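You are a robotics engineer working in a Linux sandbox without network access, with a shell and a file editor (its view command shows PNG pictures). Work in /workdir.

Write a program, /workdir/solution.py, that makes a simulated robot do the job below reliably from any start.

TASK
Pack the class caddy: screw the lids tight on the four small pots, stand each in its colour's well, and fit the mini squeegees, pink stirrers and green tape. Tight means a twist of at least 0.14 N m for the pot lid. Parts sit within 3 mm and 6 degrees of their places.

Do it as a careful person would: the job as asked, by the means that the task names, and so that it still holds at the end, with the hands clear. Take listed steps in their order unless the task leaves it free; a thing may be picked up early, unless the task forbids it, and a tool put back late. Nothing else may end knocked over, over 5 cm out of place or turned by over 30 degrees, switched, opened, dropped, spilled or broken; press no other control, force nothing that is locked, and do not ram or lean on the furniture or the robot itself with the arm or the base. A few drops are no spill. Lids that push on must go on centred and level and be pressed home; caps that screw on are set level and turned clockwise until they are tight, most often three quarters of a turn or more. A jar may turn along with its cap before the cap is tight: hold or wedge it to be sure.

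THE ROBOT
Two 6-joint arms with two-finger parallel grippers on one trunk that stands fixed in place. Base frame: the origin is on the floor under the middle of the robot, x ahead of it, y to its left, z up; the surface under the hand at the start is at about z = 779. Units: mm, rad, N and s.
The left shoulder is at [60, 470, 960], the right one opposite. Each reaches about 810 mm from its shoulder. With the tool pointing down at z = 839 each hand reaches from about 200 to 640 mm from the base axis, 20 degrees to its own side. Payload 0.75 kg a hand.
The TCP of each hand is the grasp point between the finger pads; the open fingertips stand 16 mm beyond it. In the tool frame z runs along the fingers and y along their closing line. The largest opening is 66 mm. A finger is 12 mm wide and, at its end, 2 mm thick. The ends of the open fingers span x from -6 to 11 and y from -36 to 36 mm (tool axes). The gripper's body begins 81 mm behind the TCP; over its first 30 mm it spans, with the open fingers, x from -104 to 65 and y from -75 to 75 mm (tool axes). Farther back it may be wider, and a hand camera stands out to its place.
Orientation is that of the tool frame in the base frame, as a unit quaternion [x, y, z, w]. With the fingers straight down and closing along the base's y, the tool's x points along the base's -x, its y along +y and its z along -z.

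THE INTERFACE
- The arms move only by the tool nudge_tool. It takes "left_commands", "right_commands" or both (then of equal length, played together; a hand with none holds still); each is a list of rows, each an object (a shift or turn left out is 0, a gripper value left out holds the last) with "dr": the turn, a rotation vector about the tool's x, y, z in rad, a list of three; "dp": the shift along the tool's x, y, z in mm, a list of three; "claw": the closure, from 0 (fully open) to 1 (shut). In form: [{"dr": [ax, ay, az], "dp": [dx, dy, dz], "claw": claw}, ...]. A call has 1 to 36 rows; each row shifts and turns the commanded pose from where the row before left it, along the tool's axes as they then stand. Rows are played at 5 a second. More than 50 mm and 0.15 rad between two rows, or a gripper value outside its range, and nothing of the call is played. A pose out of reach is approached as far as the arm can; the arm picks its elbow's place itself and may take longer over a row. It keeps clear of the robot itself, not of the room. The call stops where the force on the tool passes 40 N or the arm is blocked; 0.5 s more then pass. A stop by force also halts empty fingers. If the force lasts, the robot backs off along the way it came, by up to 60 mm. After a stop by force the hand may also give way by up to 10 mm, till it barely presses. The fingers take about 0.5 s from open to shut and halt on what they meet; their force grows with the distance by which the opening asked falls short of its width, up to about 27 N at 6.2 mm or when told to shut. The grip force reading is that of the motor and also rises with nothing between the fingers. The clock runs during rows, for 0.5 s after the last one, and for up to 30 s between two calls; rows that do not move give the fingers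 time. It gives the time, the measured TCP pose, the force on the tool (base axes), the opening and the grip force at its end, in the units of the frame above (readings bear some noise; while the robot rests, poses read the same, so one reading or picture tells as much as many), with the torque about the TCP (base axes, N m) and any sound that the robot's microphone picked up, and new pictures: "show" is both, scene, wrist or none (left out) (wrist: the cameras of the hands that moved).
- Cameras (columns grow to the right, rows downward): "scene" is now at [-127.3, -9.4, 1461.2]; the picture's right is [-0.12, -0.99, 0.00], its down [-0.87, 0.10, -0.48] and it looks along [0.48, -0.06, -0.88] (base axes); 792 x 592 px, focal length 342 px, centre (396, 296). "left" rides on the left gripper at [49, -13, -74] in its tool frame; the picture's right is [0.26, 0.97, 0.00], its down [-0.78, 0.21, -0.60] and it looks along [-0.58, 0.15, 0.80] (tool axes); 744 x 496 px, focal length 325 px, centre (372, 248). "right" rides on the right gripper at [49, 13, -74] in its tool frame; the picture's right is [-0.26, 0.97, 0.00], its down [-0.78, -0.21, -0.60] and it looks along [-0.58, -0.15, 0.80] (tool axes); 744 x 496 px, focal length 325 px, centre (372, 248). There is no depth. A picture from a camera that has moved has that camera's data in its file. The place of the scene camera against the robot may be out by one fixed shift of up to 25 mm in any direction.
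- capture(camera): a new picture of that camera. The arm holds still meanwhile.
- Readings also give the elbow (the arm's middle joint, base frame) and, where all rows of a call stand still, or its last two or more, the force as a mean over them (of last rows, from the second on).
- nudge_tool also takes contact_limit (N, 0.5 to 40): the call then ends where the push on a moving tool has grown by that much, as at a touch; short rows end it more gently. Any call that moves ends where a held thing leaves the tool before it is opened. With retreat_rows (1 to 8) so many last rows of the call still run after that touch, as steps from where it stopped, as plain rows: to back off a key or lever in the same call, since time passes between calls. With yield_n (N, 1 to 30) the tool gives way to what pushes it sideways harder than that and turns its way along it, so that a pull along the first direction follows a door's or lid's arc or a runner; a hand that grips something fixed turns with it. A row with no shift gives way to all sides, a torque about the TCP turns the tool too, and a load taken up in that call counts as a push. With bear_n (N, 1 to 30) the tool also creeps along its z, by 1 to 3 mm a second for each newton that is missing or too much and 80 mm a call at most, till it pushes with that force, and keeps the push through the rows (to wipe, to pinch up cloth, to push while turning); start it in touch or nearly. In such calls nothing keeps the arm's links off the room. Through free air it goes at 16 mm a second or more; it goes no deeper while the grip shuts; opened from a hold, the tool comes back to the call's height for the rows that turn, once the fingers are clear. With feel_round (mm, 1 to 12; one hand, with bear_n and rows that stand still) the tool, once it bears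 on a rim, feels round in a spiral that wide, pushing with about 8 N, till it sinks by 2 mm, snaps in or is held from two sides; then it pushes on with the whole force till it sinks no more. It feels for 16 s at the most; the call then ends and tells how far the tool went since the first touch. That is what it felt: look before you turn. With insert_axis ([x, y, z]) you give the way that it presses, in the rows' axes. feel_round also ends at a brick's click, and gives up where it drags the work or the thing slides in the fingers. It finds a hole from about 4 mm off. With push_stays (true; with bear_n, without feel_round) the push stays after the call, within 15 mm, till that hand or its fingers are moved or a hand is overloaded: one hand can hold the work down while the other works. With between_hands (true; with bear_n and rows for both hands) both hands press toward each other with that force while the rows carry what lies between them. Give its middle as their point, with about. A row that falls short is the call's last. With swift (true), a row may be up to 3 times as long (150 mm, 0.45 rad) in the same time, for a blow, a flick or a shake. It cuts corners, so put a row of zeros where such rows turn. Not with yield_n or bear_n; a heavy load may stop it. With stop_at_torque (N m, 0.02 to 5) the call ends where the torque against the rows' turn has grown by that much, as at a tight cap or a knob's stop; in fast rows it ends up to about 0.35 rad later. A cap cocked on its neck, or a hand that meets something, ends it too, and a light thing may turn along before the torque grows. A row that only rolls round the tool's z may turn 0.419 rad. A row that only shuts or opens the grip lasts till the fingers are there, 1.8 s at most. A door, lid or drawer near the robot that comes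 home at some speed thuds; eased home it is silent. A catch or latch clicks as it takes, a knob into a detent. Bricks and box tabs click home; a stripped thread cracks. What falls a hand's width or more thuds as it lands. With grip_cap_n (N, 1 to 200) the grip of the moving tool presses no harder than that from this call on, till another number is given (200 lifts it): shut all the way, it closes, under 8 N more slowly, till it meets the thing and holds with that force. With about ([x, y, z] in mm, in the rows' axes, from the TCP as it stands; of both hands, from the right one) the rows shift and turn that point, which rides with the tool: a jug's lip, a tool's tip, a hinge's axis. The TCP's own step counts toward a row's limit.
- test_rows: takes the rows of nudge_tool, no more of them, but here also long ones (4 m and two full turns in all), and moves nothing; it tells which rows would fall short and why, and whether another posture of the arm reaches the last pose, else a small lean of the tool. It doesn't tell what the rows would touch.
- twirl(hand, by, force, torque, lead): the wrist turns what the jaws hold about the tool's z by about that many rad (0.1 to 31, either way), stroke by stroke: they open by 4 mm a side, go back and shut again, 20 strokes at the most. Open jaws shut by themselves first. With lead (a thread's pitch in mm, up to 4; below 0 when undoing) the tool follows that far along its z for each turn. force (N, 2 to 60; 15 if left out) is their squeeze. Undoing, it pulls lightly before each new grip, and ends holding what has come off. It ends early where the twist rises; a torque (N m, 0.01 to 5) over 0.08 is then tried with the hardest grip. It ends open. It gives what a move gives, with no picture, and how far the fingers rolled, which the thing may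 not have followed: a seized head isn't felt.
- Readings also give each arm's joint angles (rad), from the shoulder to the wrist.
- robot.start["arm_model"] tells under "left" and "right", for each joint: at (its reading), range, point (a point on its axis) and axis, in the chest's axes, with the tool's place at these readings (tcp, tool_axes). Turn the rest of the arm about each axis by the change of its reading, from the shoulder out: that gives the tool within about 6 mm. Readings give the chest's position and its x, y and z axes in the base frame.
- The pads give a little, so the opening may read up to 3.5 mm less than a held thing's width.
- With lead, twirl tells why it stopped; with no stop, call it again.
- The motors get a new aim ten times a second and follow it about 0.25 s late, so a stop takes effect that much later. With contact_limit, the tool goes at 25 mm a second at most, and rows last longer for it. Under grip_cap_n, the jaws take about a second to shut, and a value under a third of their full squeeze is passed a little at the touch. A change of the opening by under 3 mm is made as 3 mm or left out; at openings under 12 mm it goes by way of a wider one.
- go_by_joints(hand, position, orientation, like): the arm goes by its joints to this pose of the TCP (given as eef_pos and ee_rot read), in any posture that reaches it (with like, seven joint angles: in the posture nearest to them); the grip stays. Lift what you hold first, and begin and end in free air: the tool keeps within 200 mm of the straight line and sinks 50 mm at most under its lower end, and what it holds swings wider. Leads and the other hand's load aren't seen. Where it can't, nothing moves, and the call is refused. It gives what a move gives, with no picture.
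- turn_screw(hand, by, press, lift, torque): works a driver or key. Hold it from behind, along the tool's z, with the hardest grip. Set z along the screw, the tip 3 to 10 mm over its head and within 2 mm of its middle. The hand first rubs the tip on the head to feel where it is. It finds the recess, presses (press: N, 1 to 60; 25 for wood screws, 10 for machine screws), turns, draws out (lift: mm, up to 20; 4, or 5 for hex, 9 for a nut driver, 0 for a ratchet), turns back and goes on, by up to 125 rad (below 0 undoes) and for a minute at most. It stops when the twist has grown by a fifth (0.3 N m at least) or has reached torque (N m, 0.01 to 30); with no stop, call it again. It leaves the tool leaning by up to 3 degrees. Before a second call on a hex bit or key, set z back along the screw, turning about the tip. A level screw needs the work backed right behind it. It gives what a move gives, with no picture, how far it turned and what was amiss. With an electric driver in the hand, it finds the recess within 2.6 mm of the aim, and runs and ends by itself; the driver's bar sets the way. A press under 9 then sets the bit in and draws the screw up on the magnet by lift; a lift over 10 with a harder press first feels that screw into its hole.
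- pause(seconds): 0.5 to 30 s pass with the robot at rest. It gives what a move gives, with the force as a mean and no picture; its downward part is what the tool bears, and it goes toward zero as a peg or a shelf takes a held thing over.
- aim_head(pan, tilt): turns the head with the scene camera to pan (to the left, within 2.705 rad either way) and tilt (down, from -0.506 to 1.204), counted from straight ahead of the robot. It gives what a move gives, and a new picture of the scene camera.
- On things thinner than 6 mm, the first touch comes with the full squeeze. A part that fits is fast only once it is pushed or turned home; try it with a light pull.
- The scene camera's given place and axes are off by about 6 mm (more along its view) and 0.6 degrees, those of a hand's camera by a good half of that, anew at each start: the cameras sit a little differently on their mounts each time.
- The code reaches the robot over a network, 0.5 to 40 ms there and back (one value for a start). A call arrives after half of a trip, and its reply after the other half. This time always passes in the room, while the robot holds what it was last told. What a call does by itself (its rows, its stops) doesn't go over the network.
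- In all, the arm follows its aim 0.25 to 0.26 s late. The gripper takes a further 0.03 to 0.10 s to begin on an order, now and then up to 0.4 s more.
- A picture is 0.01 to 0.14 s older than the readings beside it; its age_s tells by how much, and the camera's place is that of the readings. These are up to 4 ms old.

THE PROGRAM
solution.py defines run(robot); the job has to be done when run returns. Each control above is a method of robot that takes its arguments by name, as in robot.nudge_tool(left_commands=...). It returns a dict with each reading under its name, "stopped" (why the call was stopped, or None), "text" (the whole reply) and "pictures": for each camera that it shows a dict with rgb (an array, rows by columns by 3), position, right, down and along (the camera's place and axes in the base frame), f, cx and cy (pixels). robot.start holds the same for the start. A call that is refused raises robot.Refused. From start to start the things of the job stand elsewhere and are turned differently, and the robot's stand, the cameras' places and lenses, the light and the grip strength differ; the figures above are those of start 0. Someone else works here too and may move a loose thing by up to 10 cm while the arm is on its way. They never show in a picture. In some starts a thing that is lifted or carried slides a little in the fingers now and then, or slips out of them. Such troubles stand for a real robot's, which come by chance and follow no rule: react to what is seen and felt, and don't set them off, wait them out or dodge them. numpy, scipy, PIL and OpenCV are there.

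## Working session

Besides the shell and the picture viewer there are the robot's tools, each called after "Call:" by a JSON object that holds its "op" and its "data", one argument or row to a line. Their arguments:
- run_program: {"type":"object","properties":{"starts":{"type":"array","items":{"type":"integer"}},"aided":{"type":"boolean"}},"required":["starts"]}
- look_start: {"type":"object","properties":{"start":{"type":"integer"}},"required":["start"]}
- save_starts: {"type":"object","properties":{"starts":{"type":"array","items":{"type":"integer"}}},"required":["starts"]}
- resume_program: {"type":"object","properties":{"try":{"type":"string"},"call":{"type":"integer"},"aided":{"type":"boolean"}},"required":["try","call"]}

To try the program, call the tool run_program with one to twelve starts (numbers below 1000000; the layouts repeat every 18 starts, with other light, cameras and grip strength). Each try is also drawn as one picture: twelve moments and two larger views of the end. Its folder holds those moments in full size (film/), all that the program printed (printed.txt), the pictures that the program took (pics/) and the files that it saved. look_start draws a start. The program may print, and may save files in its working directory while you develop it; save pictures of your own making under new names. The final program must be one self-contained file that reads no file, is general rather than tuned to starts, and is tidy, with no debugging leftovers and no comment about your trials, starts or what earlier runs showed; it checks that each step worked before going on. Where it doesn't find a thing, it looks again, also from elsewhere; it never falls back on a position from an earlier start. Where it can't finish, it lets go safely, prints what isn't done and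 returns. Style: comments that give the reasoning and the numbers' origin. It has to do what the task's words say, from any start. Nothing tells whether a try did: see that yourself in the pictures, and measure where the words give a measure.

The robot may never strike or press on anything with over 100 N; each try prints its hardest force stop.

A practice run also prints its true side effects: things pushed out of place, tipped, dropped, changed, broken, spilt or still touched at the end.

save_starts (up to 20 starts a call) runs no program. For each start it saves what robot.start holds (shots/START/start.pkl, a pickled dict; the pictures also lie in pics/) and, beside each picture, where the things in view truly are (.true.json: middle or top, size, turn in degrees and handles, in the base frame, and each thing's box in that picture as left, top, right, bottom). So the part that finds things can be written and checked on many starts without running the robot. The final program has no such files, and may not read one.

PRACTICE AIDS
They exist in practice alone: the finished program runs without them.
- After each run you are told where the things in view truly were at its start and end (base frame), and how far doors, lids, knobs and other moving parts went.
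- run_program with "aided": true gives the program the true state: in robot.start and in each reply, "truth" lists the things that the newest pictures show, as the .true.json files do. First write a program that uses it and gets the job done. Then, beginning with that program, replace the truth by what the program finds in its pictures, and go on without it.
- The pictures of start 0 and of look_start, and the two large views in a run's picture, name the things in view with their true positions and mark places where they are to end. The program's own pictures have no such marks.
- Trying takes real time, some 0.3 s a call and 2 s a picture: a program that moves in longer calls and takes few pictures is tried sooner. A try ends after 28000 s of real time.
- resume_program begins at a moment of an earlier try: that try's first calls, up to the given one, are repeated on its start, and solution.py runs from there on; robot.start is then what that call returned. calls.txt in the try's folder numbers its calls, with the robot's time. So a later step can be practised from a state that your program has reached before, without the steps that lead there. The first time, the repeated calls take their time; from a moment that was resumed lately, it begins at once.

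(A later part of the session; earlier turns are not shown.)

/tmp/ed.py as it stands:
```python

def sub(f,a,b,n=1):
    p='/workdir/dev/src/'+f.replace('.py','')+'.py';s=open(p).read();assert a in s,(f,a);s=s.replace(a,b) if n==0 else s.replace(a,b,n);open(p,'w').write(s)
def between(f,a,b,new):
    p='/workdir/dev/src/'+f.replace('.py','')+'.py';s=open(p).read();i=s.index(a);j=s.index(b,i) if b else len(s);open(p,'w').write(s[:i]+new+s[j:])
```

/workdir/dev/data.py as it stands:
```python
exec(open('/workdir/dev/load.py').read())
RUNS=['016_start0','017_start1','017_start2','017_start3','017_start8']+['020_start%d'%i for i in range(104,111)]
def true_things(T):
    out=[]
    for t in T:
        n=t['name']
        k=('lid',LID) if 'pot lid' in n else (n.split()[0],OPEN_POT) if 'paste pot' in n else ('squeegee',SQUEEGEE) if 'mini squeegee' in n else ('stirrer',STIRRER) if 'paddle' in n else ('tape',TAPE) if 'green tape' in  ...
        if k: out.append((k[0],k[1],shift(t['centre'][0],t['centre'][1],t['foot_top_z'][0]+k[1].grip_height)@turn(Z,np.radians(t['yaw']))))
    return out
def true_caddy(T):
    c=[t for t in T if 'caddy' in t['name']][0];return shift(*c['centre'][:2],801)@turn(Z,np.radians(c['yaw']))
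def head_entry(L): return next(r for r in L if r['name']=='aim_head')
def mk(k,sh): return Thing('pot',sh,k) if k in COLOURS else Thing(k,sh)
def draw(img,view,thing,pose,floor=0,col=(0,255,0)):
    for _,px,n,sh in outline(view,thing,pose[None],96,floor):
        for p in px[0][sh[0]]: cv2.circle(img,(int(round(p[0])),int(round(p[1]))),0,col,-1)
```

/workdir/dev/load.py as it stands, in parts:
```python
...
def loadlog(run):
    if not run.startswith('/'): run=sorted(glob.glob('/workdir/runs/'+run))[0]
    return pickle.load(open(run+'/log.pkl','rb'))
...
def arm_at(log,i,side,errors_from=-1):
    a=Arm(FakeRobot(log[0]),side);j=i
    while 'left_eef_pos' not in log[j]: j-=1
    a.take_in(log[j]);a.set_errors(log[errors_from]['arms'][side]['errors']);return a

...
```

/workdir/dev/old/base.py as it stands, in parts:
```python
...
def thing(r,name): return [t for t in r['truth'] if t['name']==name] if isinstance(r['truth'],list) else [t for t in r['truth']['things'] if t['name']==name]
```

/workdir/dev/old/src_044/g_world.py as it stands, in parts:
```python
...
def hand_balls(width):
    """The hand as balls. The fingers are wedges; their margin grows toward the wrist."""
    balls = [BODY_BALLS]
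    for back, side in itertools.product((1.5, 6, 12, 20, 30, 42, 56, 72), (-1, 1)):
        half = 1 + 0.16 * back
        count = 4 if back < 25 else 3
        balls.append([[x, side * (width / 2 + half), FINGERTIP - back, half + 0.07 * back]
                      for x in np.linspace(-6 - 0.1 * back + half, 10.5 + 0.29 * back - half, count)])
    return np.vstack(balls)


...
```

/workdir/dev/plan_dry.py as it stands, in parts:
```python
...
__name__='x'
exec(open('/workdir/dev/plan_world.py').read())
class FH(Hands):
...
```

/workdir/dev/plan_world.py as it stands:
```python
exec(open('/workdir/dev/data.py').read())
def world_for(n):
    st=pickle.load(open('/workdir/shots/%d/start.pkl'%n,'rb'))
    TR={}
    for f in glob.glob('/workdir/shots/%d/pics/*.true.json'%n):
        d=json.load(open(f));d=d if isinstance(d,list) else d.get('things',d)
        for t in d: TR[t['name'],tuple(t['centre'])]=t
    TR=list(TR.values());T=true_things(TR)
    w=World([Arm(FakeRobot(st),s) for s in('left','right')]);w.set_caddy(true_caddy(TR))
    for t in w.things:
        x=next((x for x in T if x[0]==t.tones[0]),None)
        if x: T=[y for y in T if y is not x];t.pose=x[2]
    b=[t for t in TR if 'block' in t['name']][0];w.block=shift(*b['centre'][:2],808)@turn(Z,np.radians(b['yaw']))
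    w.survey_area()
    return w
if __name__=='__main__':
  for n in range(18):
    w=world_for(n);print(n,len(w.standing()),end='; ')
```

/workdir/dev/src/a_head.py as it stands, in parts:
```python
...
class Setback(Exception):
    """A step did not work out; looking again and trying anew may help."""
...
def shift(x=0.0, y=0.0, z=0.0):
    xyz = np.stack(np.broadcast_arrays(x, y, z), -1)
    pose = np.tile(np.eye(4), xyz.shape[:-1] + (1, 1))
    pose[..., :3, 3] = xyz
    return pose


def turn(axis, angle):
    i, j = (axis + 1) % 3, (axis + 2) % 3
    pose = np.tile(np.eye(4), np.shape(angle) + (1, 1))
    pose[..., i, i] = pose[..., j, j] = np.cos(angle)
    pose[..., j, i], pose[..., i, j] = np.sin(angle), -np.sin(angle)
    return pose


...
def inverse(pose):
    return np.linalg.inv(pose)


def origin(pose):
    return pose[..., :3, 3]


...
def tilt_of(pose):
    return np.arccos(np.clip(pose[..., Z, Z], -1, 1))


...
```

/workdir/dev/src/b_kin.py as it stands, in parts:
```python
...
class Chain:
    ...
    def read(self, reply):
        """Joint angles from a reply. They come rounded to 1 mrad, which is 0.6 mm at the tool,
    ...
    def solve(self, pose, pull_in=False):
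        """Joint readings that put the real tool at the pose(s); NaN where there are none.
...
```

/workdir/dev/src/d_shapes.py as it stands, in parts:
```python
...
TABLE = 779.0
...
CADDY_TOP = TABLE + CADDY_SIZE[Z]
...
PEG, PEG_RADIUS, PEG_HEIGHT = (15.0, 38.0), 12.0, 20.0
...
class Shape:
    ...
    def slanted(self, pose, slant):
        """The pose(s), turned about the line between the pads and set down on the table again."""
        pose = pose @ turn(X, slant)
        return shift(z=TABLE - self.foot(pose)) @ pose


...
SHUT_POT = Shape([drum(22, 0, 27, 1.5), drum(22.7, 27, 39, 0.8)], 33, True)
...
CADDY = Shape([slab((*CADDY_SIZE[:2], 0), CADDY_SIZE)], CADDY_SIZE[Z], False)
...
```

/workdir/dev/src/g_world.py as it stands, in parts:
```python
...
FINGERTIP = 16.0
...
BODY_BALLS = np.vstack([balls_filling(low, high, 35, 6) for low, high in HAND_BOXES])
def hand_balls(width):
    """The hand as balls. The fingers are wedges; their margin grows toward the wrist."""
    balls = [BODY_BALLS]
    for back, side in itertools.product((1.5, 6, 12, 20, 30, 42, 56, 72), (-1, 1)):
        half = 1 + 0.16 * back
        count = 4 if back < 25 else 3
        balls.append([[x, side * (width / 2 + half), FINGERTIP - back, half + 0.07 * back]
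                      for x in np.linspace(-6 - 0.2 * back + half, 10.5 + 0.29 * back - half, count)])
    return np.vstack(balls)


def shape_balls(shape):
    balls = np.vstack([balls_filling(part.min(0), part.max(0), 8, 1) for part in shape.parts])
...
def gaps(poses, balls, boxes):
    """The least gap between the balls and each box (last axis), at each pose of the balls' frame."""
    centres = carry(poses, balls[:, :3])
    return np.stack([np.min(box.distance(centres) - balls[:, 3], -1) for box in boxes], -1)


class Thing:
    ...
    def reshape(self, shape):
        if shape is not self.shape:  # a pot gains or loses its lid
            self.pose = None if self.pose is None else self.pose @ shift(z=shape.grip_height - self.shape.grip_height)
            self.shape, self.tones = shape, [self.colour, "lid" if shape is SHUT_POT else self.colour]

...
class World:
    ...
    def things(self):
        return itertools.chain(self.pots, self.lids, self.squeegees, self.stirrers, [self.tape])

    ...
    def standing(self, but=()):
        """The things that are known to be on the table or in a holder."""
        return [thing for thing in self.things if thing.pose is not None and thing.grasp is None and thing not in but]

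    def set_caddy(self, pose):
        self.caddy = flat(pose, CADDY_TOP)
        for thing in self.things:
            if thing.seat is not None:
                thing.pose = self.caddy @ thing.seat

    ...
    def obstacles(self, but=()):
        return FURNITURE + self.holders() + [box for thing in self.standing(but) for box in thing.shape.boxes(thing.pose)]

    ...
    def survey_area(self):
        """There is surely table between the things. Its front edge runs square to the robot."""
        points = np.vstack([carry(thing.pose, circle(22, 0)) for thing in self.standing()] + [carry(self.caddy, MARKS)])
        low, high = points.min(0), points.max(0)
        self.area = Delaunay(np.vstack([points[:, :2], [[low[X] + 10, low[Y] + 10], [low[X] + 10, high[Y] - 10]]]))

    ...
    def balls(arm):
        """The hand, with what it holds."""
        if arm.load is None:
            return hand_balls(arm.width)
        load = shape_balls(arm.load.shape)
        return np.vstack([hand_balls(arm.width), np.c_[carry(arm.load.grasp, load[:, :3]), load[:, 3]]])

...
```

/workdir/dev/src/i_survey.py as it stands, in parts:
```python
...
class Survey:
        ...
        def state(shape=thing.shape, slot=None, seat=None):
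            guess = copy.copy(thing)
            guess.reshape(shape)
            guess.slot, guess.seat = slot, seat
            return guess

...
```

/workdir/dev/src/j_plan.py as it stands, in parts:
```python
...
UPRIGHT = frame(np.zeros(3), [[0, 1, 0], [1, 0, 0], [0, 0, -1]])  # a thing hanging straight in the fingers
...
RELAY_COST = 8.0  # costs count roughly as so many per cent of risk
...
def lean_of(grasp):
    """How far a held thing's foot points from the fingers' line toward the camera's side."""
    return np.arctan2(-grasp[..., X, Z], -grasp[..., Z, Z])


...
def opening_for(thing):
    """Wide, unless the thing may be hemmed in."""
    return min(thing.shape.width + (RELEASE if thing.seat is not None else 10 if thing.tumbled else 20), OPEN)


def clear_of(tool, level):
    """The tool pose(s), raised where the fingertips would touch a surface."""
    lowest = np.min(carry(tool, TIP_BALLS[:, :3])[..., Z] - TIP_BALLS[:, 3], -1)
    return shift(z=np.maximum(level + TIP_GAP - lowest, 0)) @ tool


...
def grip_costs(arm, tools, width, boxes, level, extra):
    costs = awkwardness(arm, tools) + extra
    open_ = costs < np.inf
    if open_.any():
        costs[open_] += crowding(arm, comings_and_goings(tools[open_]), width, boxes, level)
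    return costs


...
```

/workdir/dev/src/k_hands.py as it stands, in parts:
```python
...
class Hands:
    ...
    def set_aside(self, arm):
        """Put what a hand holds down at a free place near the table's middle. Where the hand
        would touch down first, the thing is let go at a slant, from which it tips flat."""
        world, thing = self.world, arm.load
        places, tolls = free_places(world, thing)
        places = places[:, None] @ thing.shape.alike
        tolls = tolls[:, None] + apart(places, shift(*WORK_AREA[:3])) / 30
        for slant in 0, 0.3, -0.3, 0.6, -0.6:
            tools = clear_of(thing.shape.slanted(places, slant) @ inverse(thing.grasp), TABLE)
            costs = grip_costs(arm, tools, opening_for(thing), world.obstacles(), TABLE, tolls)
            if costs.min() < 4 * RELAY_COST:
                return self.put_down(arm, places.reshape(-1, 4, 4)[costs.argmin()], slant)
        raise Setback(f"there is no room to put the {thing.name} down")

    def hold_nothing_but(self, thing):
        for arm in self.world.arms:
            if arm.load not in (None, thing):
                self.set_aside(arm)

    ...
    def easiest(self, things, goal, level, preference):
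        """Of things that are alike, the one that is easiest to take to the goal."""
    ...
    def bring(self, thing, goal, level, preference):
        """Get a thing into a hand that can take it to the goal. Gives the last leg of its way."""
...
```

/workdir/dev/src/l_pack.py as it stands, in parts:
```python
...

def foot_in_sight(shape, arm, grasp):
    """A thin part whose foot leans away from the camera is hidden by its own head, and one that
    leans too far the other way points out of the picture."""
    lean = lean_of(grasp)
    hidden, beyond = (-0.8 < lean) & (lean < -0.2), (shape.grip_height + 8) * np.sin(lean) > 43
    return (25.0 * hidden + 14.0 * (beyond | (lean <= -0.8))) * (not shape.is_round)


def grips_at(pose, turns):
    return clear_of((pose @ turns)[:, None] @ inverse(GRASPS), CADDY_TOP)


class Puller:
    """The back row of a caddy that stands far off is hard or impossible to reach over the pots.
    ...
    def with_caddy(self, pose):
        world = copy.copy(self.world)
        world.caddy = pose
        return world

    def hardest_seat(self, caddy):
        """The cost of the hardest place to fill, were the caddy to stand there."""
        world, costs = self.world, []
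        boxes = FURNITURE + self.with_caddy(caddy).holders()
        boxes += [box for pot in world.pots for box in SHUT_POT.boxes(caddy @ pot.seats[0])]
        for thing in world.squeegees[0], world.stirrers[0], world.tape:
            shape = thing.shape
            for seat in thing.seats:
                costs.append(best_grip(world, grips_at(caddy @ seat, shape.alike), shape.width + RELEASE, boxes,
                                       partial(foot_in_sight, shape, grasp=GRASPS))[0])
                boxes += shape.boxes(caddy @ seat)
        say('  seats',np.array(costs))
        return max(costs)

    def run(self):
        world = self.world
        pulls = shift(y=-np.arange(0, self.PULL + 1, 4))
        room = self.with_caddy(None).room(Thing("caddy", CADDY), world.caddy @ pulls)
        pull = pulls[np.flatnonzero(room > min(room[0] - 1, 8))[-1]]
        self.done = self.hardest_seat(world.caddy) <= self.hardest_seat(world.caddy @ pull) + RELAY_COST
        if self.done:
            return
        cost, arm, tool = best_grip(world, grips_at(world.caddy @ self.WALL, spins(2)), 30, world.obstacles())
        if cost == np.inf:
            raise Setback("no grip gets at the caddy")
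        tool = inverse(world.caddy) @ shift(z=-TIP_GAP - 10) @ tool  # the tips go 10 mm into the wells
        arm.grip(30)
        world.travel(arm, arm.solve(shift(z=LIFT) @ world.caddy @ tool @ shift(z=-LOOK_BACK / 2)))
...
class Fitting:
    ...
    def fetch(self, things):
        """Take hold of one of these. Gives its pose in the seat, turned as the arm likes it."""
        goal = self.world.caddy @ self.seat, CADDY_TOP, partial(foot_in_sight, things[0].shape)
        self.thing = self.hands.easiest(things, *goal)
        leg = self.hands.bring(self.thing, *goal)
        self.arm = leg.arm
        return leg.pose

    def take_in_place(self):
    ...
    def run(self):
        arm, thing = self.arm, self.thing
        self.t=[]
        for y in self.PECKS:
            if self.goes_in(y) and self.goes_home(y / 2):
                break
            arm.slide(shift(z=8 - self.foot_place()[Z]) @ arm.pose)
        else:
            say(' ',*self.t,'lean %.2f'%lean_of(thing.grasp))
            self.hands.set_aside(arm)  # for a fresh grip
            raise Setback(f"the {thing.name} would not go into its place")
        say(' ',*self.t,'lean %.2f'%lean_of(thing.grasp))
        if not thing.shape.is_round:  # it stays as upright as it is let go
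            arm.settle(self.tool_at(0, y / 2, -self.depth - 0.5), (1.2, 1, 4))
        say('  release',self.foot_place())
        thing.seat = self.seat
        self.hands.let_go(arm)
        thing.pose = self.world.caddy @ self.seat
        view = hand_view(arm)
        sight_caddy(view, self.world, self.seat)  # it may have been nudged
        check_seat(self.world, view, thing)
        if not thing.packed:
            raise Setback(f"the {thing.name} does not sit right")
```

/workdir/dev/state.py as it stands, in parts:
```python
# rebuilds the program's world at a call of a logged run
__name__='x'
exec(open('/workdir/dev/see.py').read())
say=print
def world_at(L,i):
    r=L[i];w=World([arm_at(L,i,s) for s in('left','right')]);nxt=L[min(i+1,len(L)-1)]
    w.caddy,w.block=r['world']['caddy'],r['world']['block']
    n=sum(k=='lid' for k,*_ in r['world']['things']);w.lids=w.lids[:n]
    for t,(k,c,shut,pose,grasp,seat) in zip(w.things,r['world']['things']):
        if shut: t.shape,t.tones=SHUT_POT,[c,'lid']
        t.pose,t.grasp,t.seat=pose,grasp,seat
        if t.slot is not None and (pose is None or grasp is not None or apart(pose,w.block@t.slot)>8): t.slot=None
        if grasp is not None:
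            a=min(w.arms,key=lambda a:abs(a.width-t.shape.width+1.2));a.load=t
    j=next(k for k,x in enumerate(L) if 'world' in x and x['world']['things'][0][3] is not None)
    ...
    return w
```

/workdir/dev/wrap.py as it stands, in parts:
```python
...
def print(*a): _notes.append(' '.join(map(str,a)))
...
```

```bash
cd /workdir && python3 - <<'E'
exec(open('/tmp/ed.py').read())
between('k_hands.py','        for slant in 0, 0.3, -0.3, 0.6, -0.6:','    def hold_nothing_but(','''        slants = np.array([0, 0.3, -0.3, 0.6, -0.6])
        costs = np.array([grip_costs(arm, clear_of(thing.shape.slanted(places, slant) @ inverse(thing.grasp), TABLE),
                                     opening_for(thing), world.obstacles(), TABLE, tolls + 60 * abs(slant)) for slant in slants])
        if costs.min() == np.inf:
            raise Setback(f"there is no room to put the {thing.name} down")
        slant, *place = np.unravel_index(costs.argmin(), costs.shape)
        self.put_down(arm, places[tuple(place)], slants[slant])

''')
E
cat > /tmp/t23.py <<'E'
__name__='x'
exec(open('/workdir/dev/plan_world.py').read())
class FH(Hands):
    def pick(s,arm,thing,tool):
        arm.q=arm.solve(tool);thing.grasp=inverse(tool)@thing.pose
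        g=thing.grasp;lean=lean_of(g);thing.grasp=shift(g[0,3],0,g[2,3])@turn(Y,lean)@UPRIGHT;arm.load=thing;arm.width=thing.shape.width-1.2;thing.slot=None;s.txt+=' %s%+.2f'%(arm.side[0].upper(),lean)
    def put_down(s,arm,pose,slant=0):
        t=arm.load;t.pose=pose;t.grasp=arm.load=None;s.txt+='>'
say=lambda *a:None
for n in range(18):
    w=world_for(n);h=FH(w);h.txt='';t0=time.time();c=origin(w.caddy).round()
    P=Puller(w);pulls = shift(y=-np.arange(0, P.PULL + 1, 4))
    room = P.with_caddy(None).room(Thing("caddy", CADDY), w.caddy @ pulls)
    pull = pulls[np.flatnonzero(room > min(room[0] - 1, 8))[-1]]
    a,b=P.hardest_seat(w.caddy),P.hardest_seat(w.caddy@pull)
    if a>b+RELAY_COST: w.caddy=w.caddy@pull;h.txt+='pull%.0f'%pull[1,3]
    w.lids=[]
    for p in w.pots: p.reshape(SHUT_POT);p.seat=p.seats[0]
    w.set_caddy(w.caddy)
    for ts,i in [(w.squeegees,0),(w.squeegees,1),(w.stirrers,0),(w.stirrers,1),([w.tape],0)]:
      ts=[t for t in ts if t.seat is None];seat=ts[0].seats[i]
      h.txt+=' |'+ts[0].name[:2];pref=any_grip if ts[0].shape.is_round else partial(foot_in_sight,ts[0].shape)
      try:
        t=h.easiest(ts,w.caddy@seat,801,pref);leg=h.bring(t,w.caddy@seat,801,pref);h.txt+=' c%.0f'%leg.cost
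        t.pose=leg.pose;t.seat=seat;t.grasp=leg.arm.load=None
      except Setback as e:
        h.txt+=' FAIL'
        for a in w.arms: a.load=None
    print(n,c[:2],h.txt,flush=True)
E
(SRC=/workdir/dev/old/src_044 python3 /tmp/t23.py > /tmp/o_old.txt 2>&1 &  python3 /tmp/t23.py > /tmp/o_new.txt 2>&1; wait); cat /tmp/o_old.txt; echo; cat /tmp/o_new.txt
```

```text
0 [438.  44.]  |sq R+0.79> L+0.79 c2 |sq R-0.52> L+0.79 c3 |st R+0.39 c0 |st R-0.13 c1 |ta R-0.39 c2
1 [465. -65.]  |sq R+0.79 c4 |sq R+0.52 c4 |st R-0.00 c0 |st R-0.13 c1 |ta R-0.13 c0
2 [540.  20.] pull-20 |sq R-0.92> L+0.79 c1 |sq R-0.52> L+0.79 c3 |st R+0.52 c1 |st R+0.52 c1 |ta R-0.79 c7
3 [ 516. -109.]  |sq R+0.92 c4 |sq R-0.52> R+0.79 c3 |st R-0.13 c0 |st R-0.13 c1 |ta R-0.26 c0
4 [533. -71.]  |sq R+0.79> L+0.79 c2 |sq R-0.52> R+0.92 c9 |st R+0.26 c0 |st R-0.13 c1 |ta R-0.39 c2
5 [426.  33.]  |sq R+0.79> L+0.79 c2 |sq R-0.52> L+0.79 c3 |st R+0.26 c0 |st R-0.13 c1 |ta R-0.39 c2
6 [543.  43.] pull-32 |sq R-0.92> L+0.79 c1 |sq R-0.52> L+0.92 c5 |st R+0.52 c8 |st R+0.52 c1 |ta L-0.65 c2
7 [546. -30.]  |sq R-0.92> L+0.79 c1 |sq R-0.52> L+0.92 c9 |st R+0.52 c0 |st R+0.39 c2 |ta R-0.79 c4
8 [588. -19.] pull-36 |sq R-1.05> L+0.79 c1 |sq R-0.52> L+0.92 c9 |st R+0.52 c1 |st R+0.39 c2 |ta R-0.79 c5
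9 [548.  31.]  |sq R+0.79> L+0.79 c1 |sq R-0.52> L+0.79 c3 |st R+0.79 c16 |st R+0.52 c4 |ta R+0.13> L-0.65 c12
10 [530.  41.] pull-24 |sq R+1.05> L+0.79 c1 |sq R-0.52> L+0.79 c3 |st R+0.52 c5 |st R+0.52 c1 |ta L-0.52 c1
11 [508. -56.]  |sq R-0.92> L+0.79 c1 |sq R-0.52> R+0.79 c4 |st R+0.26 c0 |st R-0.13 c1 |ta R-0.26 c2
12 [ 489. -127.]  |sq R+0.39 c1 |sq R+0.26 c3 |st R-0.00 c0 |st R-0.00 c1 |ta R-0.13 c0
13 [483. -39.]  |sq R-0.92> L+0.79 c1 |sq R-0.52> R+0.79 c4 |st R-0.13 c0 |st R-0.13 c1 |ta R-0.26 c1
14 [470. -17.]  |sq R-0.92> L+0.79 c1 |sq R-0.52> L+0.79 c3 |st R-0.13 c0 |st R-0.13 c1 |ta R-0.26 c1
15 [526. -11.]  |sq R+0.79> L+0.79 c1 |sq R-0.52> L+0.79 c4 |st R+0.52 c1 |st R+0.39 c2 |ta R-0.79 c5
16 [476.  79.] pull-36 |sq R-0.92> L+0.79 c2 |sq R-0.52> L+0.79 c3 |st R+0.52 c1 |st R+0.39 c2 |ta R-0.00> L-0.13 c0
17 [520.  21.]  |sq R-0.92> L+0.79 c1 |sq R-0.52> L+0.79 c3 |st R+0.52 c2 |st R+0.39 c2 |ta R+0.65 c11

0 [438.  44.]  |sq R+0.79> L+0.79 c2 |sq R-0.52> L+0.79 c3 |st R+0.39 c0 |st R+0.13 c1 |ta R-0.39 c3
1 [465. -65.]  |sq R+0.79 c4 |sq R+0.52 c4 |st R-0.00 c0 |st R+0.13 c1 |ta R-0.13 c0
2 [540.  20.] pull-20 |sq R-0.92> L+0.79 c1 |sq FAIL |st R+0.52 c1 |st R+0.52 c2 |ta R-0.79 c10
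3 [ 516. -109.]  |sq R+0.92 c4 |sq R-0.39 c31 |st R-0.13 c0 |st R+0.13 c1 |ta R-0.26 c1
4 [533. -71.]  |sq R+0.79> L+0.79 c2 |sq FAIL |st R+0.26 c0 |st R+0.13 c1 |ta R+0.52 c2
5 [426.  33.]  |sq R+0.79> L+0.79 c2 |sq FAIL |st R+0.26 c0 |st R+0.13 c1 |ta R+0.52 c2
6 [543.  43.] pull-32 |sq R-0.92> L+0.79 c1 |sq FAIL |st R+0.52 c8 |st R+0.52 c2 |ta L-0.65 c2
7 [546. -30.]  |sq R-0.92> L+0.79 c1 |sq R-0.52> L+0.92 c9 |st R+0.52 c0 |st R+0.39 c2 |ta R-0.65 c6
8 [588. -19.] pull-36 |sq R-1.05> L+0.79 c1 |sq FAIL |st R+0.52 c1 |st R+0.39 c2 |ta R-0.65 c6
9 [548.  31.] pull-20 |sq R+0.79> L+0.79 c1 |sq FAIL |st R+0.65 c16 |st R+0.52 c2 |ta R+0.13> L-0.52 c4
10 [530.  41.] pull-24 |sq R+1.05> L+0.79 c1 |sq FAIL |st R+0.52 c5 |st R+0.52 c2 |ta L-0.52 c1
11 [508. -56.]  |sq R-0.92> L+0.79 c1 |sq FAIL |st R+0.26 c0 |st R+0.13 c1 |ta R+0.52 c1
12 [ 489. -127.]  |sq R+0.39 c1 |sq R+0.26 c3 |st R-0.00 c0 |st R+0.13 c1 |ta R-0.13 c0
13 [483. -39.]  |sq R-0.92> L+0.79 c1 |sq FAIL |st R-0.13 c0 |st R+0.13 c1 |ta R-0.26 c1
14 [470. -17.]  |sq R-0.92> L+0.79 c1 |sq FAIL |st R-0.13 c0 |st R+0.13 c1 |ta R-0.26 c1
15 [526. -11.]  |sq R+0.79> L+0.79 c1 |sq FAIL |st R+0.52 c1 |st R+0.39 c2 |ta R-0.65 c6
16 [476.  79.] pull-36 |sq R-0.92> L+0.79 c2 |sq FAIL |st R+0.52 c1 |st R+0.39 c2 |ta R-0.00> L-0.13 c0
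17 [520.  21.]  |sq R-0.92> L+0.79 c1 |sq FAIL |st R+0.52 c2 |st R+0.39 c2 |ta R-0.00> L-0.65 c4
```

```bash
cd /workdir && python3 - <<'E'
exec(open('/tmp/ed.py').read())
sub('g_world.py','np.linspace(-6 - 0.2 * back + half,','np.linspace(-6 - 0.1 * back + half,')
sub('g_world.py','''    return np.vstack(balls)


def shape_balls''','''        if 25 < back < 60:  # the edge of the inner face flares out farther than the rest
            balls.append([[-0.25 * back, side * (width / 2 + 4), FINGERTIP - back, 7]])
    return np.vstack(balls)


def shape_balls''')
E
python3 /tmp/t23.py; python3 - <<'E'
exec(open('/workdir/dev/state.py').read())
L=loadlog('044_start51')
for i in range(640,805):
    r=L[i]
    if 'right_commands' not in r['args'] or 'goes_home' not in r['stack']: continue
    W=world_at(L,i+2);a=arm_at(L,i,'right')
    gf=gaps(a.pose,hand_balls(a.width)[len(BODY_BALLS):],W.obstacles())
    print(i,gf[[6,8,10,12]].round(1),end=' ')
E
```

```text
0 [438.  44.]  |sq R+0.79> L+0.79 c2 |sq R-0.52> L+0.79 c3 |st R+0.39 c0 |st R-0.13 c1 |ta R-0.39 c3
1 [465. -65.]  |sq R+0.79 c4 |sq R+0.52 c4 |st R-0.00 c0 |st R-0.13 c1 |ta R-0.13 c0
2 [540.  20.] pull-20 |sq R-0.92> L+0.79 c1 |sq R-0.52> L+0.79 c3 |st R+0.52 c1 |st R+0.52 c1 |ta R+0.65 c9
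3 [ 516. -109.]  |sq R+0.92 c4 |sq R-0.52> R+0.79 c3 |st R-0.13 c0 |st R-0.13 c1 |ta R-0.26 c0
4 [533. -71.]  |sq R+0.79> L+0.79 c2 |sq R-0.52> R+0.92 c9 |st R+0.26 c0 |st R-0.13 c1 |ta R-0.39 c2
5 [426.  33.]  |sq R+0.79> L+0.79 c2 |sq R-0.52> L+0.79 c3 |st R+0.26 c0 |st R-0.13 c1 |ta R-0.39 c2
6 [543.  43.] pull-32 |sq R-0.92> L+0.79 c1 |sq R-0.52> L+0.92 c5 |st R+0.52 c8 |st R+0.52 c1 |ta L-0.65 c3
7 [546. -30.]  |sq R-0.92> L+0.79 c1 |sq R-0.52> L+0.92 c9 |st R+0.52 c0 |st R+0.39 c2 |ta R-0.65 c6
8 [588. -19.] pull-36 |sq R-1.05> L+0.79 c1 |sq R-0.52> L+0.92 c9 |st R+0.52 c1 |st R+0.39 c2 |ta R-0.65 c8
9 [548.  31.]  |sq R+0.79> L+0.79 c1 |sq R-0.52> L+0.79 c3 |st R+0.79 c16 |st R+0.52 c4 |ta FAIL
10 [530.  41.] pull-24 |sq R+1.05> L+0.79 c1 |sq R-0.52> L+0.79 c3 |st R+0.52 c5 |st R+0.52 c1 |ta L-0.52 c1
11 [508. -56.]  |sq R-0.92> L+0.79 c1 |sq R-0.52> R+0.79 c4 |st R+0.26 c0 |st R-0.13 c1 |ta R+0.52 c2
12 [ 489. -127.]  |sq R+0.39 c1 |sq R+0.26 c3 |st R-0.00 c0 |st R-0.00 c1 |ta R-0.13 c0
13 [483. -39.]  |sq R-0.92> L+0.79 c1 |sq R-0.52> R+0.79 c4 |st R-0.13 c0 |st R-0.13 c1 |ta R-0.26 c1
14 [470. -17.]  |sq R-0.92> L+0.79 c1 |sq R-0.52> L+0.79 c3 |st R-0.13 c0 |st R-0.13 c1 |ta R-0.26 c1
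15 [526. -11.]  |sq R+0.79> L+0.79 c1 |sq R-0.52> L+0.79 c4 |st R+0.52 c1 |st R+0.39 c2 |ta R-0.65 c7
16 [476.  79.] pull-36 |sq R-0.92> L+0.79 c2 |sq R-0.52> L+0.79 c3 |st R+0.52 c1 |st R+0.39 c2 |ta R-0.00> L-0.13 c0
17 [520.  21.]  |sq R-0.92> L+0.79 c1 |sq R-0.52> L+0.79 c3 |st R+0.52 c2 |st R+0.39 c2 |ta R+0.65 c11
648 [46.1 10.1  7.7 25.4] 650 [42.3  4.6  1.3 19. ] 657 [42.   4.3  1.5 19.7] 659 [41.8  4.2  1.2 19.3] 680 [42.4  4.5  1.4 18.9] 682 [41.8  4.2  1.1 18.6] 699 [41.6  4.3  1.3 19. ] 701 [41.5  4.2  1.2 18.7] 743 [54.9  9.7  5.8 15.7] 745 [54.6  9.8  6.4 15.6] 752 [54.2  9.5  6.2 15.9] 754 [54.2  9.7  6.4 15.3] 761 [54.5  9.4  5.5 15. ] 763 [54.2  9.5  6.  15.1] 775 [54.2  9.5  5.7 13.9] 777 [53.8  9.3  5.9 13.1] 
```

```bash
cd /workdir && python3 - <<'E'
exec(open('/tmp/ed.py').read())
sub('l_pack.py','''        goal = self.world.caddy @ self.seat, CADDY_TOP, partial(foot_in_sight, things[0].shape)
''','''        # The tape slides down its peg by itself, so the fingers need no room right at the bottom.
        rise = shift(z=PEG_HEIGHT / 4 * (self.world.tape in things))
        goal = self.world.caddy @ self.seat @ rise, CADDY_TOP, partial(foot_in_sight, things[0].shape)
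''')
sub('l_pack.py','''        self.arm = leg.arm
        return leg.pose
''','''        self.arm = leg.arm
        return leg.pose @ inverse(rise)
''')
sub('l_pack.py','self.hardest_seat(world.caddy) <= self','self.hardest_seat(world.caddy) < self')
s=open('/tmp/t23.py').read()
s=s.replace("for n in range(18):\n    w=world_for(n);","DX,DY=map(float,sys.argv[1:3])\nfor n in range(18):\n    w=world_for(n);M=shift(DX,DY);w.caddy=M@w.caddy;w.block=M@w.block\n    for t in w.standing(): t.pose=M@t.pose\n    w.survey_area();")
s=s.replace("t=h.easiest(ts,w.caddy@seat,801,pref);leg=h.bring(t,w.caddy@seat,801,pref)","G=w.caddy@seat@shift(z=5*(w.tape in ts));t=h.easiest(ts,G,801,pref);leg=h.bring(t,G,801,pref)")
open('/tmp/t23.py','w').write(s)
E
(python3 /tmp/t23.py 0 0 > /tmp/o1.txt 2>&1 &  python3 /tmp/t23.py 20 15 > /tmp/o2.txt 2>&1; wait); cut -d'|' -f1,6 /tmp/o1.txt | paste -sd' '; echo; cat /tmp/o2.txt; python3 - <<'E'
import glob
exec(open('/workdir/dev/data.py').read())
# how much the caddy's place differs between starts of one layout
from collections import defaultdict
D=defaultdict(dict)
for d in glob.glob('/workdir/runs/04*_start*'):
    try: L=loadlog(d)
    except: continue
    n=int(d.split('start')[-1])
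    try: D[n%18][n]=origin(true_caddy(L[0]['truth']))[:2].round().tolist()
    except: pass
for k in sorted(D): print(k,D[k])
E
```

```text
0 [438.  44.]  |ta R-0.39 c1 1 [465. -65.]  |ta R-0.13 c0 2 [540.  20.] pull-20 |ta R-0.79 c6 3 [ 516. -109.]  |ta R-0.26 c0 4 [533. -71.]  |ta R-0.39 c0 5 [426.  33.]  |ta R-0.39 c1 6 [543.  43.] pull-32 |ta L-0.65 c1 7 [546. -30.]  |ta R-0.79 c4 8 [588. -19.] pull-36 |ta R-0.65 c7 9 [548.  31.]  |ta R+0.13> L-0.79 c10 10 [530.  41.] pull-24 |ta L-0.52 c1 11 [508. -56.]  |ta R-0.39 c1 12 [ 489. -127.]  |ta R-0.13 c0 13 [483. -39.]  |ta R-0.26 c1 14 [470. -17.]  |ta R-0.26 c1 15 [526. -11.]  |ta R-0.79 c4 16 [476.  79.] pull-36 |ta R-0.00> L+0.13 c0 17 [520.  21.]  |ta R+0.65 c8

0 [458.  59.]  |sq R-0.92> L+0.79 c2 |sq R-0.52> L+0.79 c3 |st R+0.52 c1 |st R+0.26 c2 |ta R-0.00> L-0.26 c0
1 [485. -50.]  |sq R-0.92> L+0.79 c1 |sq R+0.52 c10 |st R-0.13 c0 |st R-0.13 c1 |ta R-0.26 c0
2 [560.  35.]  |sq R+0.79> L+0.79 c1 |sq R-0.52> L+0.79 c3 |st R-0.92 c17 |st R+0.65 c16 |ta R-0.00> L-0.79 c12
3 [536. -94.]  |sq R-0.92> L+0.92 c5 |sq R-0.52> R+0.79 c4 |st R+0.26 c0 |st R-0.13 c1 |ta R-0.39 c1
4 [553. -56.] pull-24 |sq R+0.79> L+0.79 c1 |sq R-0.52> L+0.92 c7 |st R+0.26 c0 |st R-0.13 c1 |ta R-0.39 c1
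5 [446.  48.]  |sq R+0.79> L+0.79 c2 |sq R-0.52> L+0.79 c3 |st R+0.39 c0 |st R+0.26 c2 |ta R-0.65 c6
6 [563.  58.]  |sq R+0.79> L+0.79 c1 |sq R-0.52> L+0.79 c3 |st R-1.05 c20 |st R+0.79 c17 |ta L-0.65 c5
7 [566. -15.]  |sq R-0.92> L+0.79 c1 |sq R-0.52> L+0.92 c9 |st R+0.52 c8 |st R+0.52 c1 |ta R-0.79 c8
8 [608.  -4.] pull-36 |sq R+1.05> L+0.79 c1 |sq R-0.52> L+0.92 c9 |st R+0.65 c16 |st R+0.52 c3 |ta FAIL
9 [568.  46.] pull-20 |sq R+0.79> L+0.79 c1 |sq R-0.52> L+0.79 c3 |st R-0.92 c18 |st R+0.65 c16 |ta R+0.13> L-0.65 c6
10 [550.  56.]  |sq R+0.79> L+0.79 c1 |sq R-0.52> L+0.79 c3 |st R-0.92 c19 |st R+0.79 c16 |ta L-0.65 c4
11 [528. -41.]  |sq R+0.79> L+0.79 c1 |sq R-0.52> L+0.92 c7 |st R+0.39 c0 |st R+0.26 c2 |ta R+0.52 c3
12 [ 509. -112.]  |sq R+0.52 c2 |sq R+0.26 c10 |st R-0.13 c0 |st R+0.13 c1 |ta R-0.26 c0
13 [503. -24.]  |sq R-0.92> L+0.79 c1 |sq R-0.52> L+0.92 c5 |st R+0.26 c0 |st R-0.13 c1 |ta R-0.39 c1
14 [490.  -2.]  |sq R-0.92> L+0.79 c1 |sq R-0.52> L+0.79 c3 |st R+0.39 c0 |st R-0.13 c1 |ta R-0.39 c1
15 [546.   4.]  |sq R+0.79> L+0.79 c1 |sq R-0.52> L+0.79 c4 |st R+0.52 c5 |st R+0.52 c1 |ta R+0.65 c9
16 [496.  94.] pull-36 |sq R+1.05> L+0.79 c2 |sq R-0.52> L+0.92 c5 |st R+0.65 c16 |st R+0.52 c2 |ta R-0.00> L-0.13 c0
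17 [540.  36.] pull-36 |sq R-0.92> L+0.79 c1 |sq R-0.52> L+0.79 c3 |st R+0.52 c3 |st R+0.39 c2 |ta R-0.00> L-0.52 c2
0 {36: [438.0, 44.0]}
1 {37: [465.0, -65.0], 1: [465.0, -65.0]}
2 {2: [540.0, 20.0], 38: [540.0, 21.0]}
3 {39: [516.0, -109.0], 3: [516.0, -109.0]}
4 {40: [533.0, -71.0], 4: [533.0, -71.0]}
5 {41: [426.0, 33.0], 5: [426.0, 33.0]}
6 {6: [543.0, 43.0], 42: [543.0, 43.0]}
7 {7: [546.0, -30.0], 43: [546.0, -29.0]}
8 {8: [588.0, -19.0], 44: [588.0, -19.0]}
9 {45: [548.0, 31.0], 9: [548.0, 31.0]}
10 {10: [530.0, 41.0], 46: [530.0, 41.0]}
11 {47: [508.0, -56.0], 11: [508.0, -56.0]}
12 {48: [489.0, -127.0]}
13 {49: [483.0, -39.0], 13: [483.0, -39.0]}
14 {50: [470.0, -17.0], 14: [470.0, -17.0]}
15 {51: [526.0, -11.0], 15: [526.0, -11.0]}
16 {16: [476.0, 79.0], 52: [476.0, 79.0]}
17 {17: [520.0, 21.0]}
```

```bash
cd /workdir && sed -i 's/for n in range(18):/for n in map(int,sys.argv[4:]):/; s/shift(z=5\*/shift(z=float(sys.argv[3])*/' /tmp/t23.py && for r in 5 6.7; do for d in "10 0" "15 0" "10 15" "10 -15" "20 0" "20 15"; do (echo "rise $r d $d: $(python3 /tmp/t23.py $d $r 8 | cut -d'|' -f1,4,6)") & if [ $(jobs -r | wc -l) -ge 2 ]; then wait -n; fi; done; done; wait; python3 - <<'E'
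import glob
exec(open('/workdir/dev/load.py').read())
E=[]
for d in glob.glob('/workdir/runs/04[234]_start*'):
    L=loadlog(d)
    for s in 'left','right': E.append(L[-1]['arms'][s]['errors'][:11])
E=np.array(E);print(E.std(0),np.abs(E).max(0))
E
```

```text
rise 5 d 15 0: 8 [603. -19.]  |st R-1.05 c17 |ta FAIL
rise 5 d 10 0: 8 [598. -19.]  |st R-1.05 c17 |ta FAIL
rise 5 d 10 15: 8 [598.  -4.] pull-36 |st R+0.65 c15 |ta R+0.65 c9
rise 5 d 10 -15: 8 [598. -34.]  |st R+0.65 c17 |ta FAIL
rise 5 d 20 0: 8 [608. -19.]  |st R-1.05 c17 |ta FAIL
rise 5 d 20 15: 8 [608.  -4.] pull-36 |st R+0.65 c16 |ta FAIL
rise 6.7 d 15 0: 8 [603. -19.]  |st R-1.05 c17 |ta FAIL
rise 6.7 d 10 15: 8 [598.  -4.] pull-36 |st R+0.65 c15 |ta R-0.79 c8
rise 6.7 d 10 0: 8 [598. -19.]  |st R-1.05 c17 |ta R-0.52> R+0.79 c10
rise 6.7 d 20 0: 8 [608. -19.]  |st R-1.05 c17 |ta FAIL
rise 6.7 d 10 -15: 8 [598. -34.]  |st R+0.65 c17 |ta R+0.39> R+0.79 c8
rise 6.7 d 20 15: 8 [608.  -4.] pull-36 |st R+0.65 c16 |ta R+0.52> R+0.79 c7
[1.51 2.15 0.76 0.   0.01 0.01 0.   0.01 0.05 0.02 0.04] [4.37 5.33 2.45 0.01 0.02 0.03 0.01 0.01 0.11 0.04 0.1 ]
```

```bash
cd /workdir && python3 - <<'E'
exec(open('/tmp/ed.py').read())
between('l_pack.py','def foot_in_sight(','def grips_at(','''def lean_cost(shape, arm, grasp):
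    """A round thing is so low that a hand which leans far brushes the table as it takes it. A thin part
    whose foot leans away from the camera is hidden by its own head, and one that leans too far the
    other way points out of the picture."""
    lean = lean_of(grasp)
    if shape.is_round:
        return 100.0 * np.maximum(np.abs(lean) - 0.75, 0)
    hidden, beyond = (-0.8 < lean) & (lean < -0.2), (shape.grip_height + 8) * np.sin(lean) > 43
    return 25.0 * hidden + 14.0 * (beyond | (lean <= -0.8))


''')
sub('l_pack.py','foot_in_sight','lean_cost',0)
sub('l_pack.py','PEG_HEIGHT / 4','PEG_HEIGHT / 3')
sub('l_pack.py','hardest_seat','back_row_cost',0)
sub('l_pack.py','"""The cost of the hardest place to fill, were the caddy to stand there."""','"""The cost of filling the back row, were the caddy to stand there."""')
sub('l_pack.py','return max(costs)','return sum(costs)')
s=open('/tmp/t23.py').read()
s=s.replace('hardest_seat','back_row_cost').replace('if a>b+RELAY_COST','if not a<b+RELAY_COST').replace('pref=any_grip if ts[0].shape.is_round else partial(foot_in_sight,ts[0].shape)','pref=partial(lean_cost,ts[0].shape)').replace("print(n,c[:2],","print(n,c[:2],'%.0f/%.0f'%(a,b),")
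open('/tmp/t23.py','w').write(s)
E
A=$(seq 0 17); (python3 /tmp/t23.py 0 0 6.7 $A > /tmp/o1.txt 2>&1 &  python3 /tmp/t23.py 12 0 6.7 $A > /tmp/o2.txt 2>&1; wait); cat /tmp/o1.txt; echo; cat /tmp/o2.txt
```

```text
0 [438.  44.] 5/4  |sq R+0.79> L+0.79 c2 |sq R-0.52> L+0.79 c3 |st R+0.39 c0 |st R-0.13 c1 |ta R-0.39 c1
1 [465. -65.] 7/5  |sq R+0.79 c4 |sq R+0.52 c4 |st R-0.00 c0 |st R-0.13 c1 |ta R-0.13 c0
2 [540.  20.] 29/11 pull-20 |sq R-0.92> L+0.79 c1 |sq R-0.52> L+0.79 c3 |st R+0.52 c1 |st R+0.52 c1 |ta R+0.65 c6
3 [ 516. -109.] 10/7  |sq R+0.92 c4 |sq R-0.52> R+0.79 c3 |st R-0.13 c0 |st R-0.13 c1 |ta R-0.26 c0
4 [533. -71.] 18/11  |sq R+0.79> L+0.79 c2 |sq R-0.52> R+0.92 c9 |st R+0.26 c0 |st R-0.13 c1 |ta R-0.39 c0
5 [426.  33.] 4/4  |sq R+0.79> L+0.79 c2 |sq R-0.52> L+0.79 c3 |st R+0.26 c0 |st R-0.13 c1 |ta R-0.39 c1
6 [543.  43.] 41/15 pull-32 |sq R-0.92> L+0.79 c1 |sq R-0.52> L+0.92 c5 |st R+0.52 c8 |st R+0.52 c1 |ta L-0.65 c1
7 [546. -30.] 21/15  |sq R-0.92> L+0.79 c1 |sq R-0.52> L+0.92 c9 |st R+0.52 c0 |st R+0.39 c2 |ta R+0.65 c3
8 [588. -19.] inf/23 pull-36 |sq R-1.05> L+0.79 c1 |sq R-0.52> L+0.92 c9 |st R+0.52 c1 |st R+0.39 c2 |ta R-0.65 c7
9 [548.  31.] 57/26 pull-20 |sq R+0.79> L+0.79 c1 |sq R-0.52> L+0.79 c3 |st R+0.65 c16 |st R+0.52 c2 |ta R+0.13> L-0.65 c3
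10 [530.  41.] 26/12 pull-24 |sq R+1.05> L+0.79 c1 |sq R-0.52> L+0.79 c3 |st R+0.52 c5 |st R+0.52 c1 |ta L-0.52 c1
11 [508. -56.] 10/9  |sq R-0.92> L+0.79 c1 |sq R-0.52> R+0.79 c4 |st R+0.26 c0 |st R-0.13 c1 |ta R-0.39 c1
12 [ 489. -127.] 5/5  |sq R+0.39 c1 |sq R+0.26 c3 |st R-0.00 c0 |st R-0.00 c1 |ta R-0.13 c0
13 [483. -39.] 8/6  |sq R-0.92> L+0.79 c1 |sq R-0.52> R+0.79 c4 |st R-0.13 c0 |st R-0.13 c1 |ta R-0.39 c0
14 [470. -17.] 7/5  |sq R-0.92> L+0.79 c1 |sq R-0.52> L+0.79 c3 |st R-0.13 c0 |st R-0.13 c1 |ta R-0.39 c0
15 [526. -11.] 15/10  |sq R+0.79> L+0.79 c1 |sq R-0.52> L+0.79 c4 |st R+0.52 c1 |st R+0.39 c2 |ta R+0.65 c5
16 [476.  79.] 20/5 pull-36 |sq R-0.92> L+0.79 c2 |sq R-0.52> L+0.79 c3 |st R+0.52 c1 |st R+0.39 c2 |ta R-0.00> L+0.13 c0
17 [520.  21.] 13/7  |sq R-0.92> L+0.79 c1 |sq R-0.52> L+0.79 c3 |st R+0.52 c2 |st R+0.39 c2 |ta R+0.65 c7

0 [450.  44.] 5/4  |sq R+0.79> L+0.79 c2 |sq R-0.52> L+0.79 c3 |st R+0.39 c0 |st R-0.13 c1 |ta R-0.39 c1
1 [477. -65.] 7/6  |sq R+0.79 c6 |sq R+0.52 c5 |st R-0.13 c0 |st R-0.13 c1 |ta R-0.26 c0
2 [552.  20.] 55/18 pull-20 |sq R+0.79> L+0.79 c1 |sq R-0.52> L+0.79 c3 |st R+0.52 c6 |st R+0.52 c1 |ta R+0.65 c8
3 [ 528. -109.] 12/7  |sq R+0.92 c5 |sq R-0.52> R+0.79 c3 |st R-0.13 c0 |st R-0.13 c1 |ta R-0.26 c0
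4 [545. -71.] inf/15 pull-24 |sq R+0.79> L+0.79 c2 |sq R-0.52> R+0.92 c8 |st R+0.26 c0 |st R-0.13 c1 |ta R-0.39 c0
5 [438.  33.] 5/4  |sq R+0.79> L+0.79 c2 |sq R-0.52> L+0.79 c3 |st R+0.26 c0 |st R-0.13 c1 |ta R-0.39 c1
6 [555.  43.] 45/24 pull-32 |sq R+0.79> L+0.79 c1 |sq R-0.52> L+0.92 c5 |st R+0.65 c16 |st R+0.52 c2 |ta L-0.65 c1
7 [558. -30.] inf/18 pull-20 |sq R-0.92> L+0.79 c1 |sq R-0.52> L+0.92 c8 |st R+0.52 c0 |st R+0.39 c2 |ta R+0.65 c3
Traceback (most recent call last):
  File "/tmp/t23.py", line 32, in <module>
    print(n,c[:2],'%.0f/%.0f'%(a,b),h.txt,flush=True)
                  ~~~~~~~~~~~^~~~~~
TypeError: must be real number, not Arm
```

```bash
cd /workdir && python3 - <<'E'
exec(open('/tmp/ed.py').read())
sub('l_pack.py','100.0 * np.maximum(np.abs(lean) - 0.75, 0)','15.0 * (np.abs(lean) > 0.8)')
E
sed -i 's/for a in w.arms: a.load=None/for a_ in w.arms: a_.load=None/' /tmp/t23.py; (python3 /tmp/t23.py 0 0 6.7 2 7 8 9 15 17 > /tmp/o1.txt 2>&1 &  python3 /tmp/t23.py 12 0 6.7 2 7 8 9 15 17 > /tmp/o2.txt 2>&1; wait); cat /tmp/o1.txt; echo; cat /tmp/o2.txt; for d in "5 0" "8 0" "8 -8" "8 8"; do python3 /tmp/t23.py $d 6.7 8; done
cat > /tmp/t24.py <<'E'
# set_aside from the state in which start 51 was stuck
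exec(open('/workdir/dev/state.py').read())
L=loadlog('044_start51')
for i in (662,729,805):
    W=world_at(L,i)
    arm=[a for a in W.arms if a.side=='right'][0];arm.load=W.tape
    if W.area is None: W.survey_area()
    class H(Hands):
        def put_down(s,arm,pose,slant=0): print('lean %.2f'%lean_of(arm.load.grasp),origin(pose).round(),'slant',slant,'tool tilt %.2f'%(np.pi-tilt_of(arm.load.shape.slanted(pose,slant)@inverse(arm.load.grasp))))
    t=time.time();H(W).set_aside(arm);print(time.time()-t)
E
python3 /tmp/t24.py
```

```text
2 [540.  20.] 29/11 pull-20 |sq R-0.92> L+0.79 c1 |sq R-0.52> L+0.79 c3 |st R+0.52 c1 |st R+0.52 c1 |ta R-0.79 c6
7 [546. -30.] 21/15  |sq R-0.92> L+0.79 c1 |sq R-0.52> L+0.92 c9 |st R+0.52 c0 |st R+0.39 c2 |ta R-0.79 c3
8 [588. -19.] inf/23 pull-36 |sq R-1.05> L+0.79 c1 |sq R-0.52> L+0.92 c9 |st R+0.52 c1 |st R+0.39 c2 |ta R-0.79 c4
9 [548.  31.] 56/26 pull-20 |sq R+0.79> L+0.79 c1 |sq R-0.52> L+0.79 c3 |st R+0.65 c16 |st R+0.52 c2 |ta R+0.13> L-0.65 c3
15 [526. -11.] 15/10  |sq R+0.79> L+0.79 c1 |sq R-0.52> L+0.79 c4 |st R+0.52 c1 |st R+0.39 c2 |ta R-0.79 c4
17 [520.  21.] 13/7  |sq R-0.92> L+0.79 c1 |sq R-0.52> L+0.79 c3 |st R+0.52 c2 |st R+0.39 c2 |ta R+0.65 c7

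2 [552.  20.] 54/18 pull-20 |sq R+0.79> L+0.79 c1 |sq R-0.52> L+0.79 c3 |st R+0.52 c6 |st R+0.52 c1 |ta R+0.65 c8
7 [558. -30.] inf/18 pull-20 |sq R-0.92> L+0.79 c1 |sq R-0.52> L+0.92 c8 |st R+0.52 c0 |st R+0.39 c2 |ta R-0.79 c3
8 [600. -19.] inf/inf pull-36 |sq R-1.05> L+0.79 c2 |sq FAIL |st R+0.52 c3 |st R+0.52 c1 |ta R-0.79 c4
9 [560.  31.] inf/31 pull-20 |sq R+0.79> L+0.79 c1 |sq R-0.52> L+0.79 c3 |st R+0.79 c16 |st R+0.52 c2 |ta R+0.13> L-0.65 c6
15 [538. -11.] 17/11  |sq R+0.79> L+0.79 c1 |sq R-0.52> L+0.79 c4 |st R+0.52 c1 |st R+0.39 c2 |ta R-0.79 c5
17 [532.  21.] 23/8 pull-36 |sq R-0.92> L+0.79 c1 |sq R-0.52> L+0.92 c5 |st R+0.52 c1 |st R+0.39 c2 |ta R-0.79 c6
8 [593. -19.] inf/38 pull-36 |sq R-1.05> L+0.79 c1 |sq R-0.52> L-1.05 c22 |st R+0.52 c1 |st R+0.52 c1 |ta R-0.79 c4
8 [596. -19.] inf/inf pull-36 |sq R-1.05> L+0.79 c2 |sq FAIL |st R+0.52 c2 |st R+0.52 c1 |ta R-0.79 c4
8 [596. -27.] inf/inf pull-36 |sq R-1.05> L+0.79 c2 |sq FAIL |st R+0.52 c1 |st R+0.52 c1 |ta R-0.79 c3
8 [596. -11.] inf/28 pull-36 |sq R-1.05> L+0.79 c1 |sq R-0.52> L+0.92 c9 |st R+0.52 c5 |st R+0.52 c1 |ta R-0.79 c6
lean -0.87 [405.   0. 786.] slant -0.3 tool tilt 0.57
1.0600130558013916
lean -0.93 [405.   0. 786.] slant -0.3 tool tilt 0.63
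0.806934118270874
lean -1.15 [405.   0. 786.] slant -0.3 tool tilt 0.85
0.7559459209442139
```

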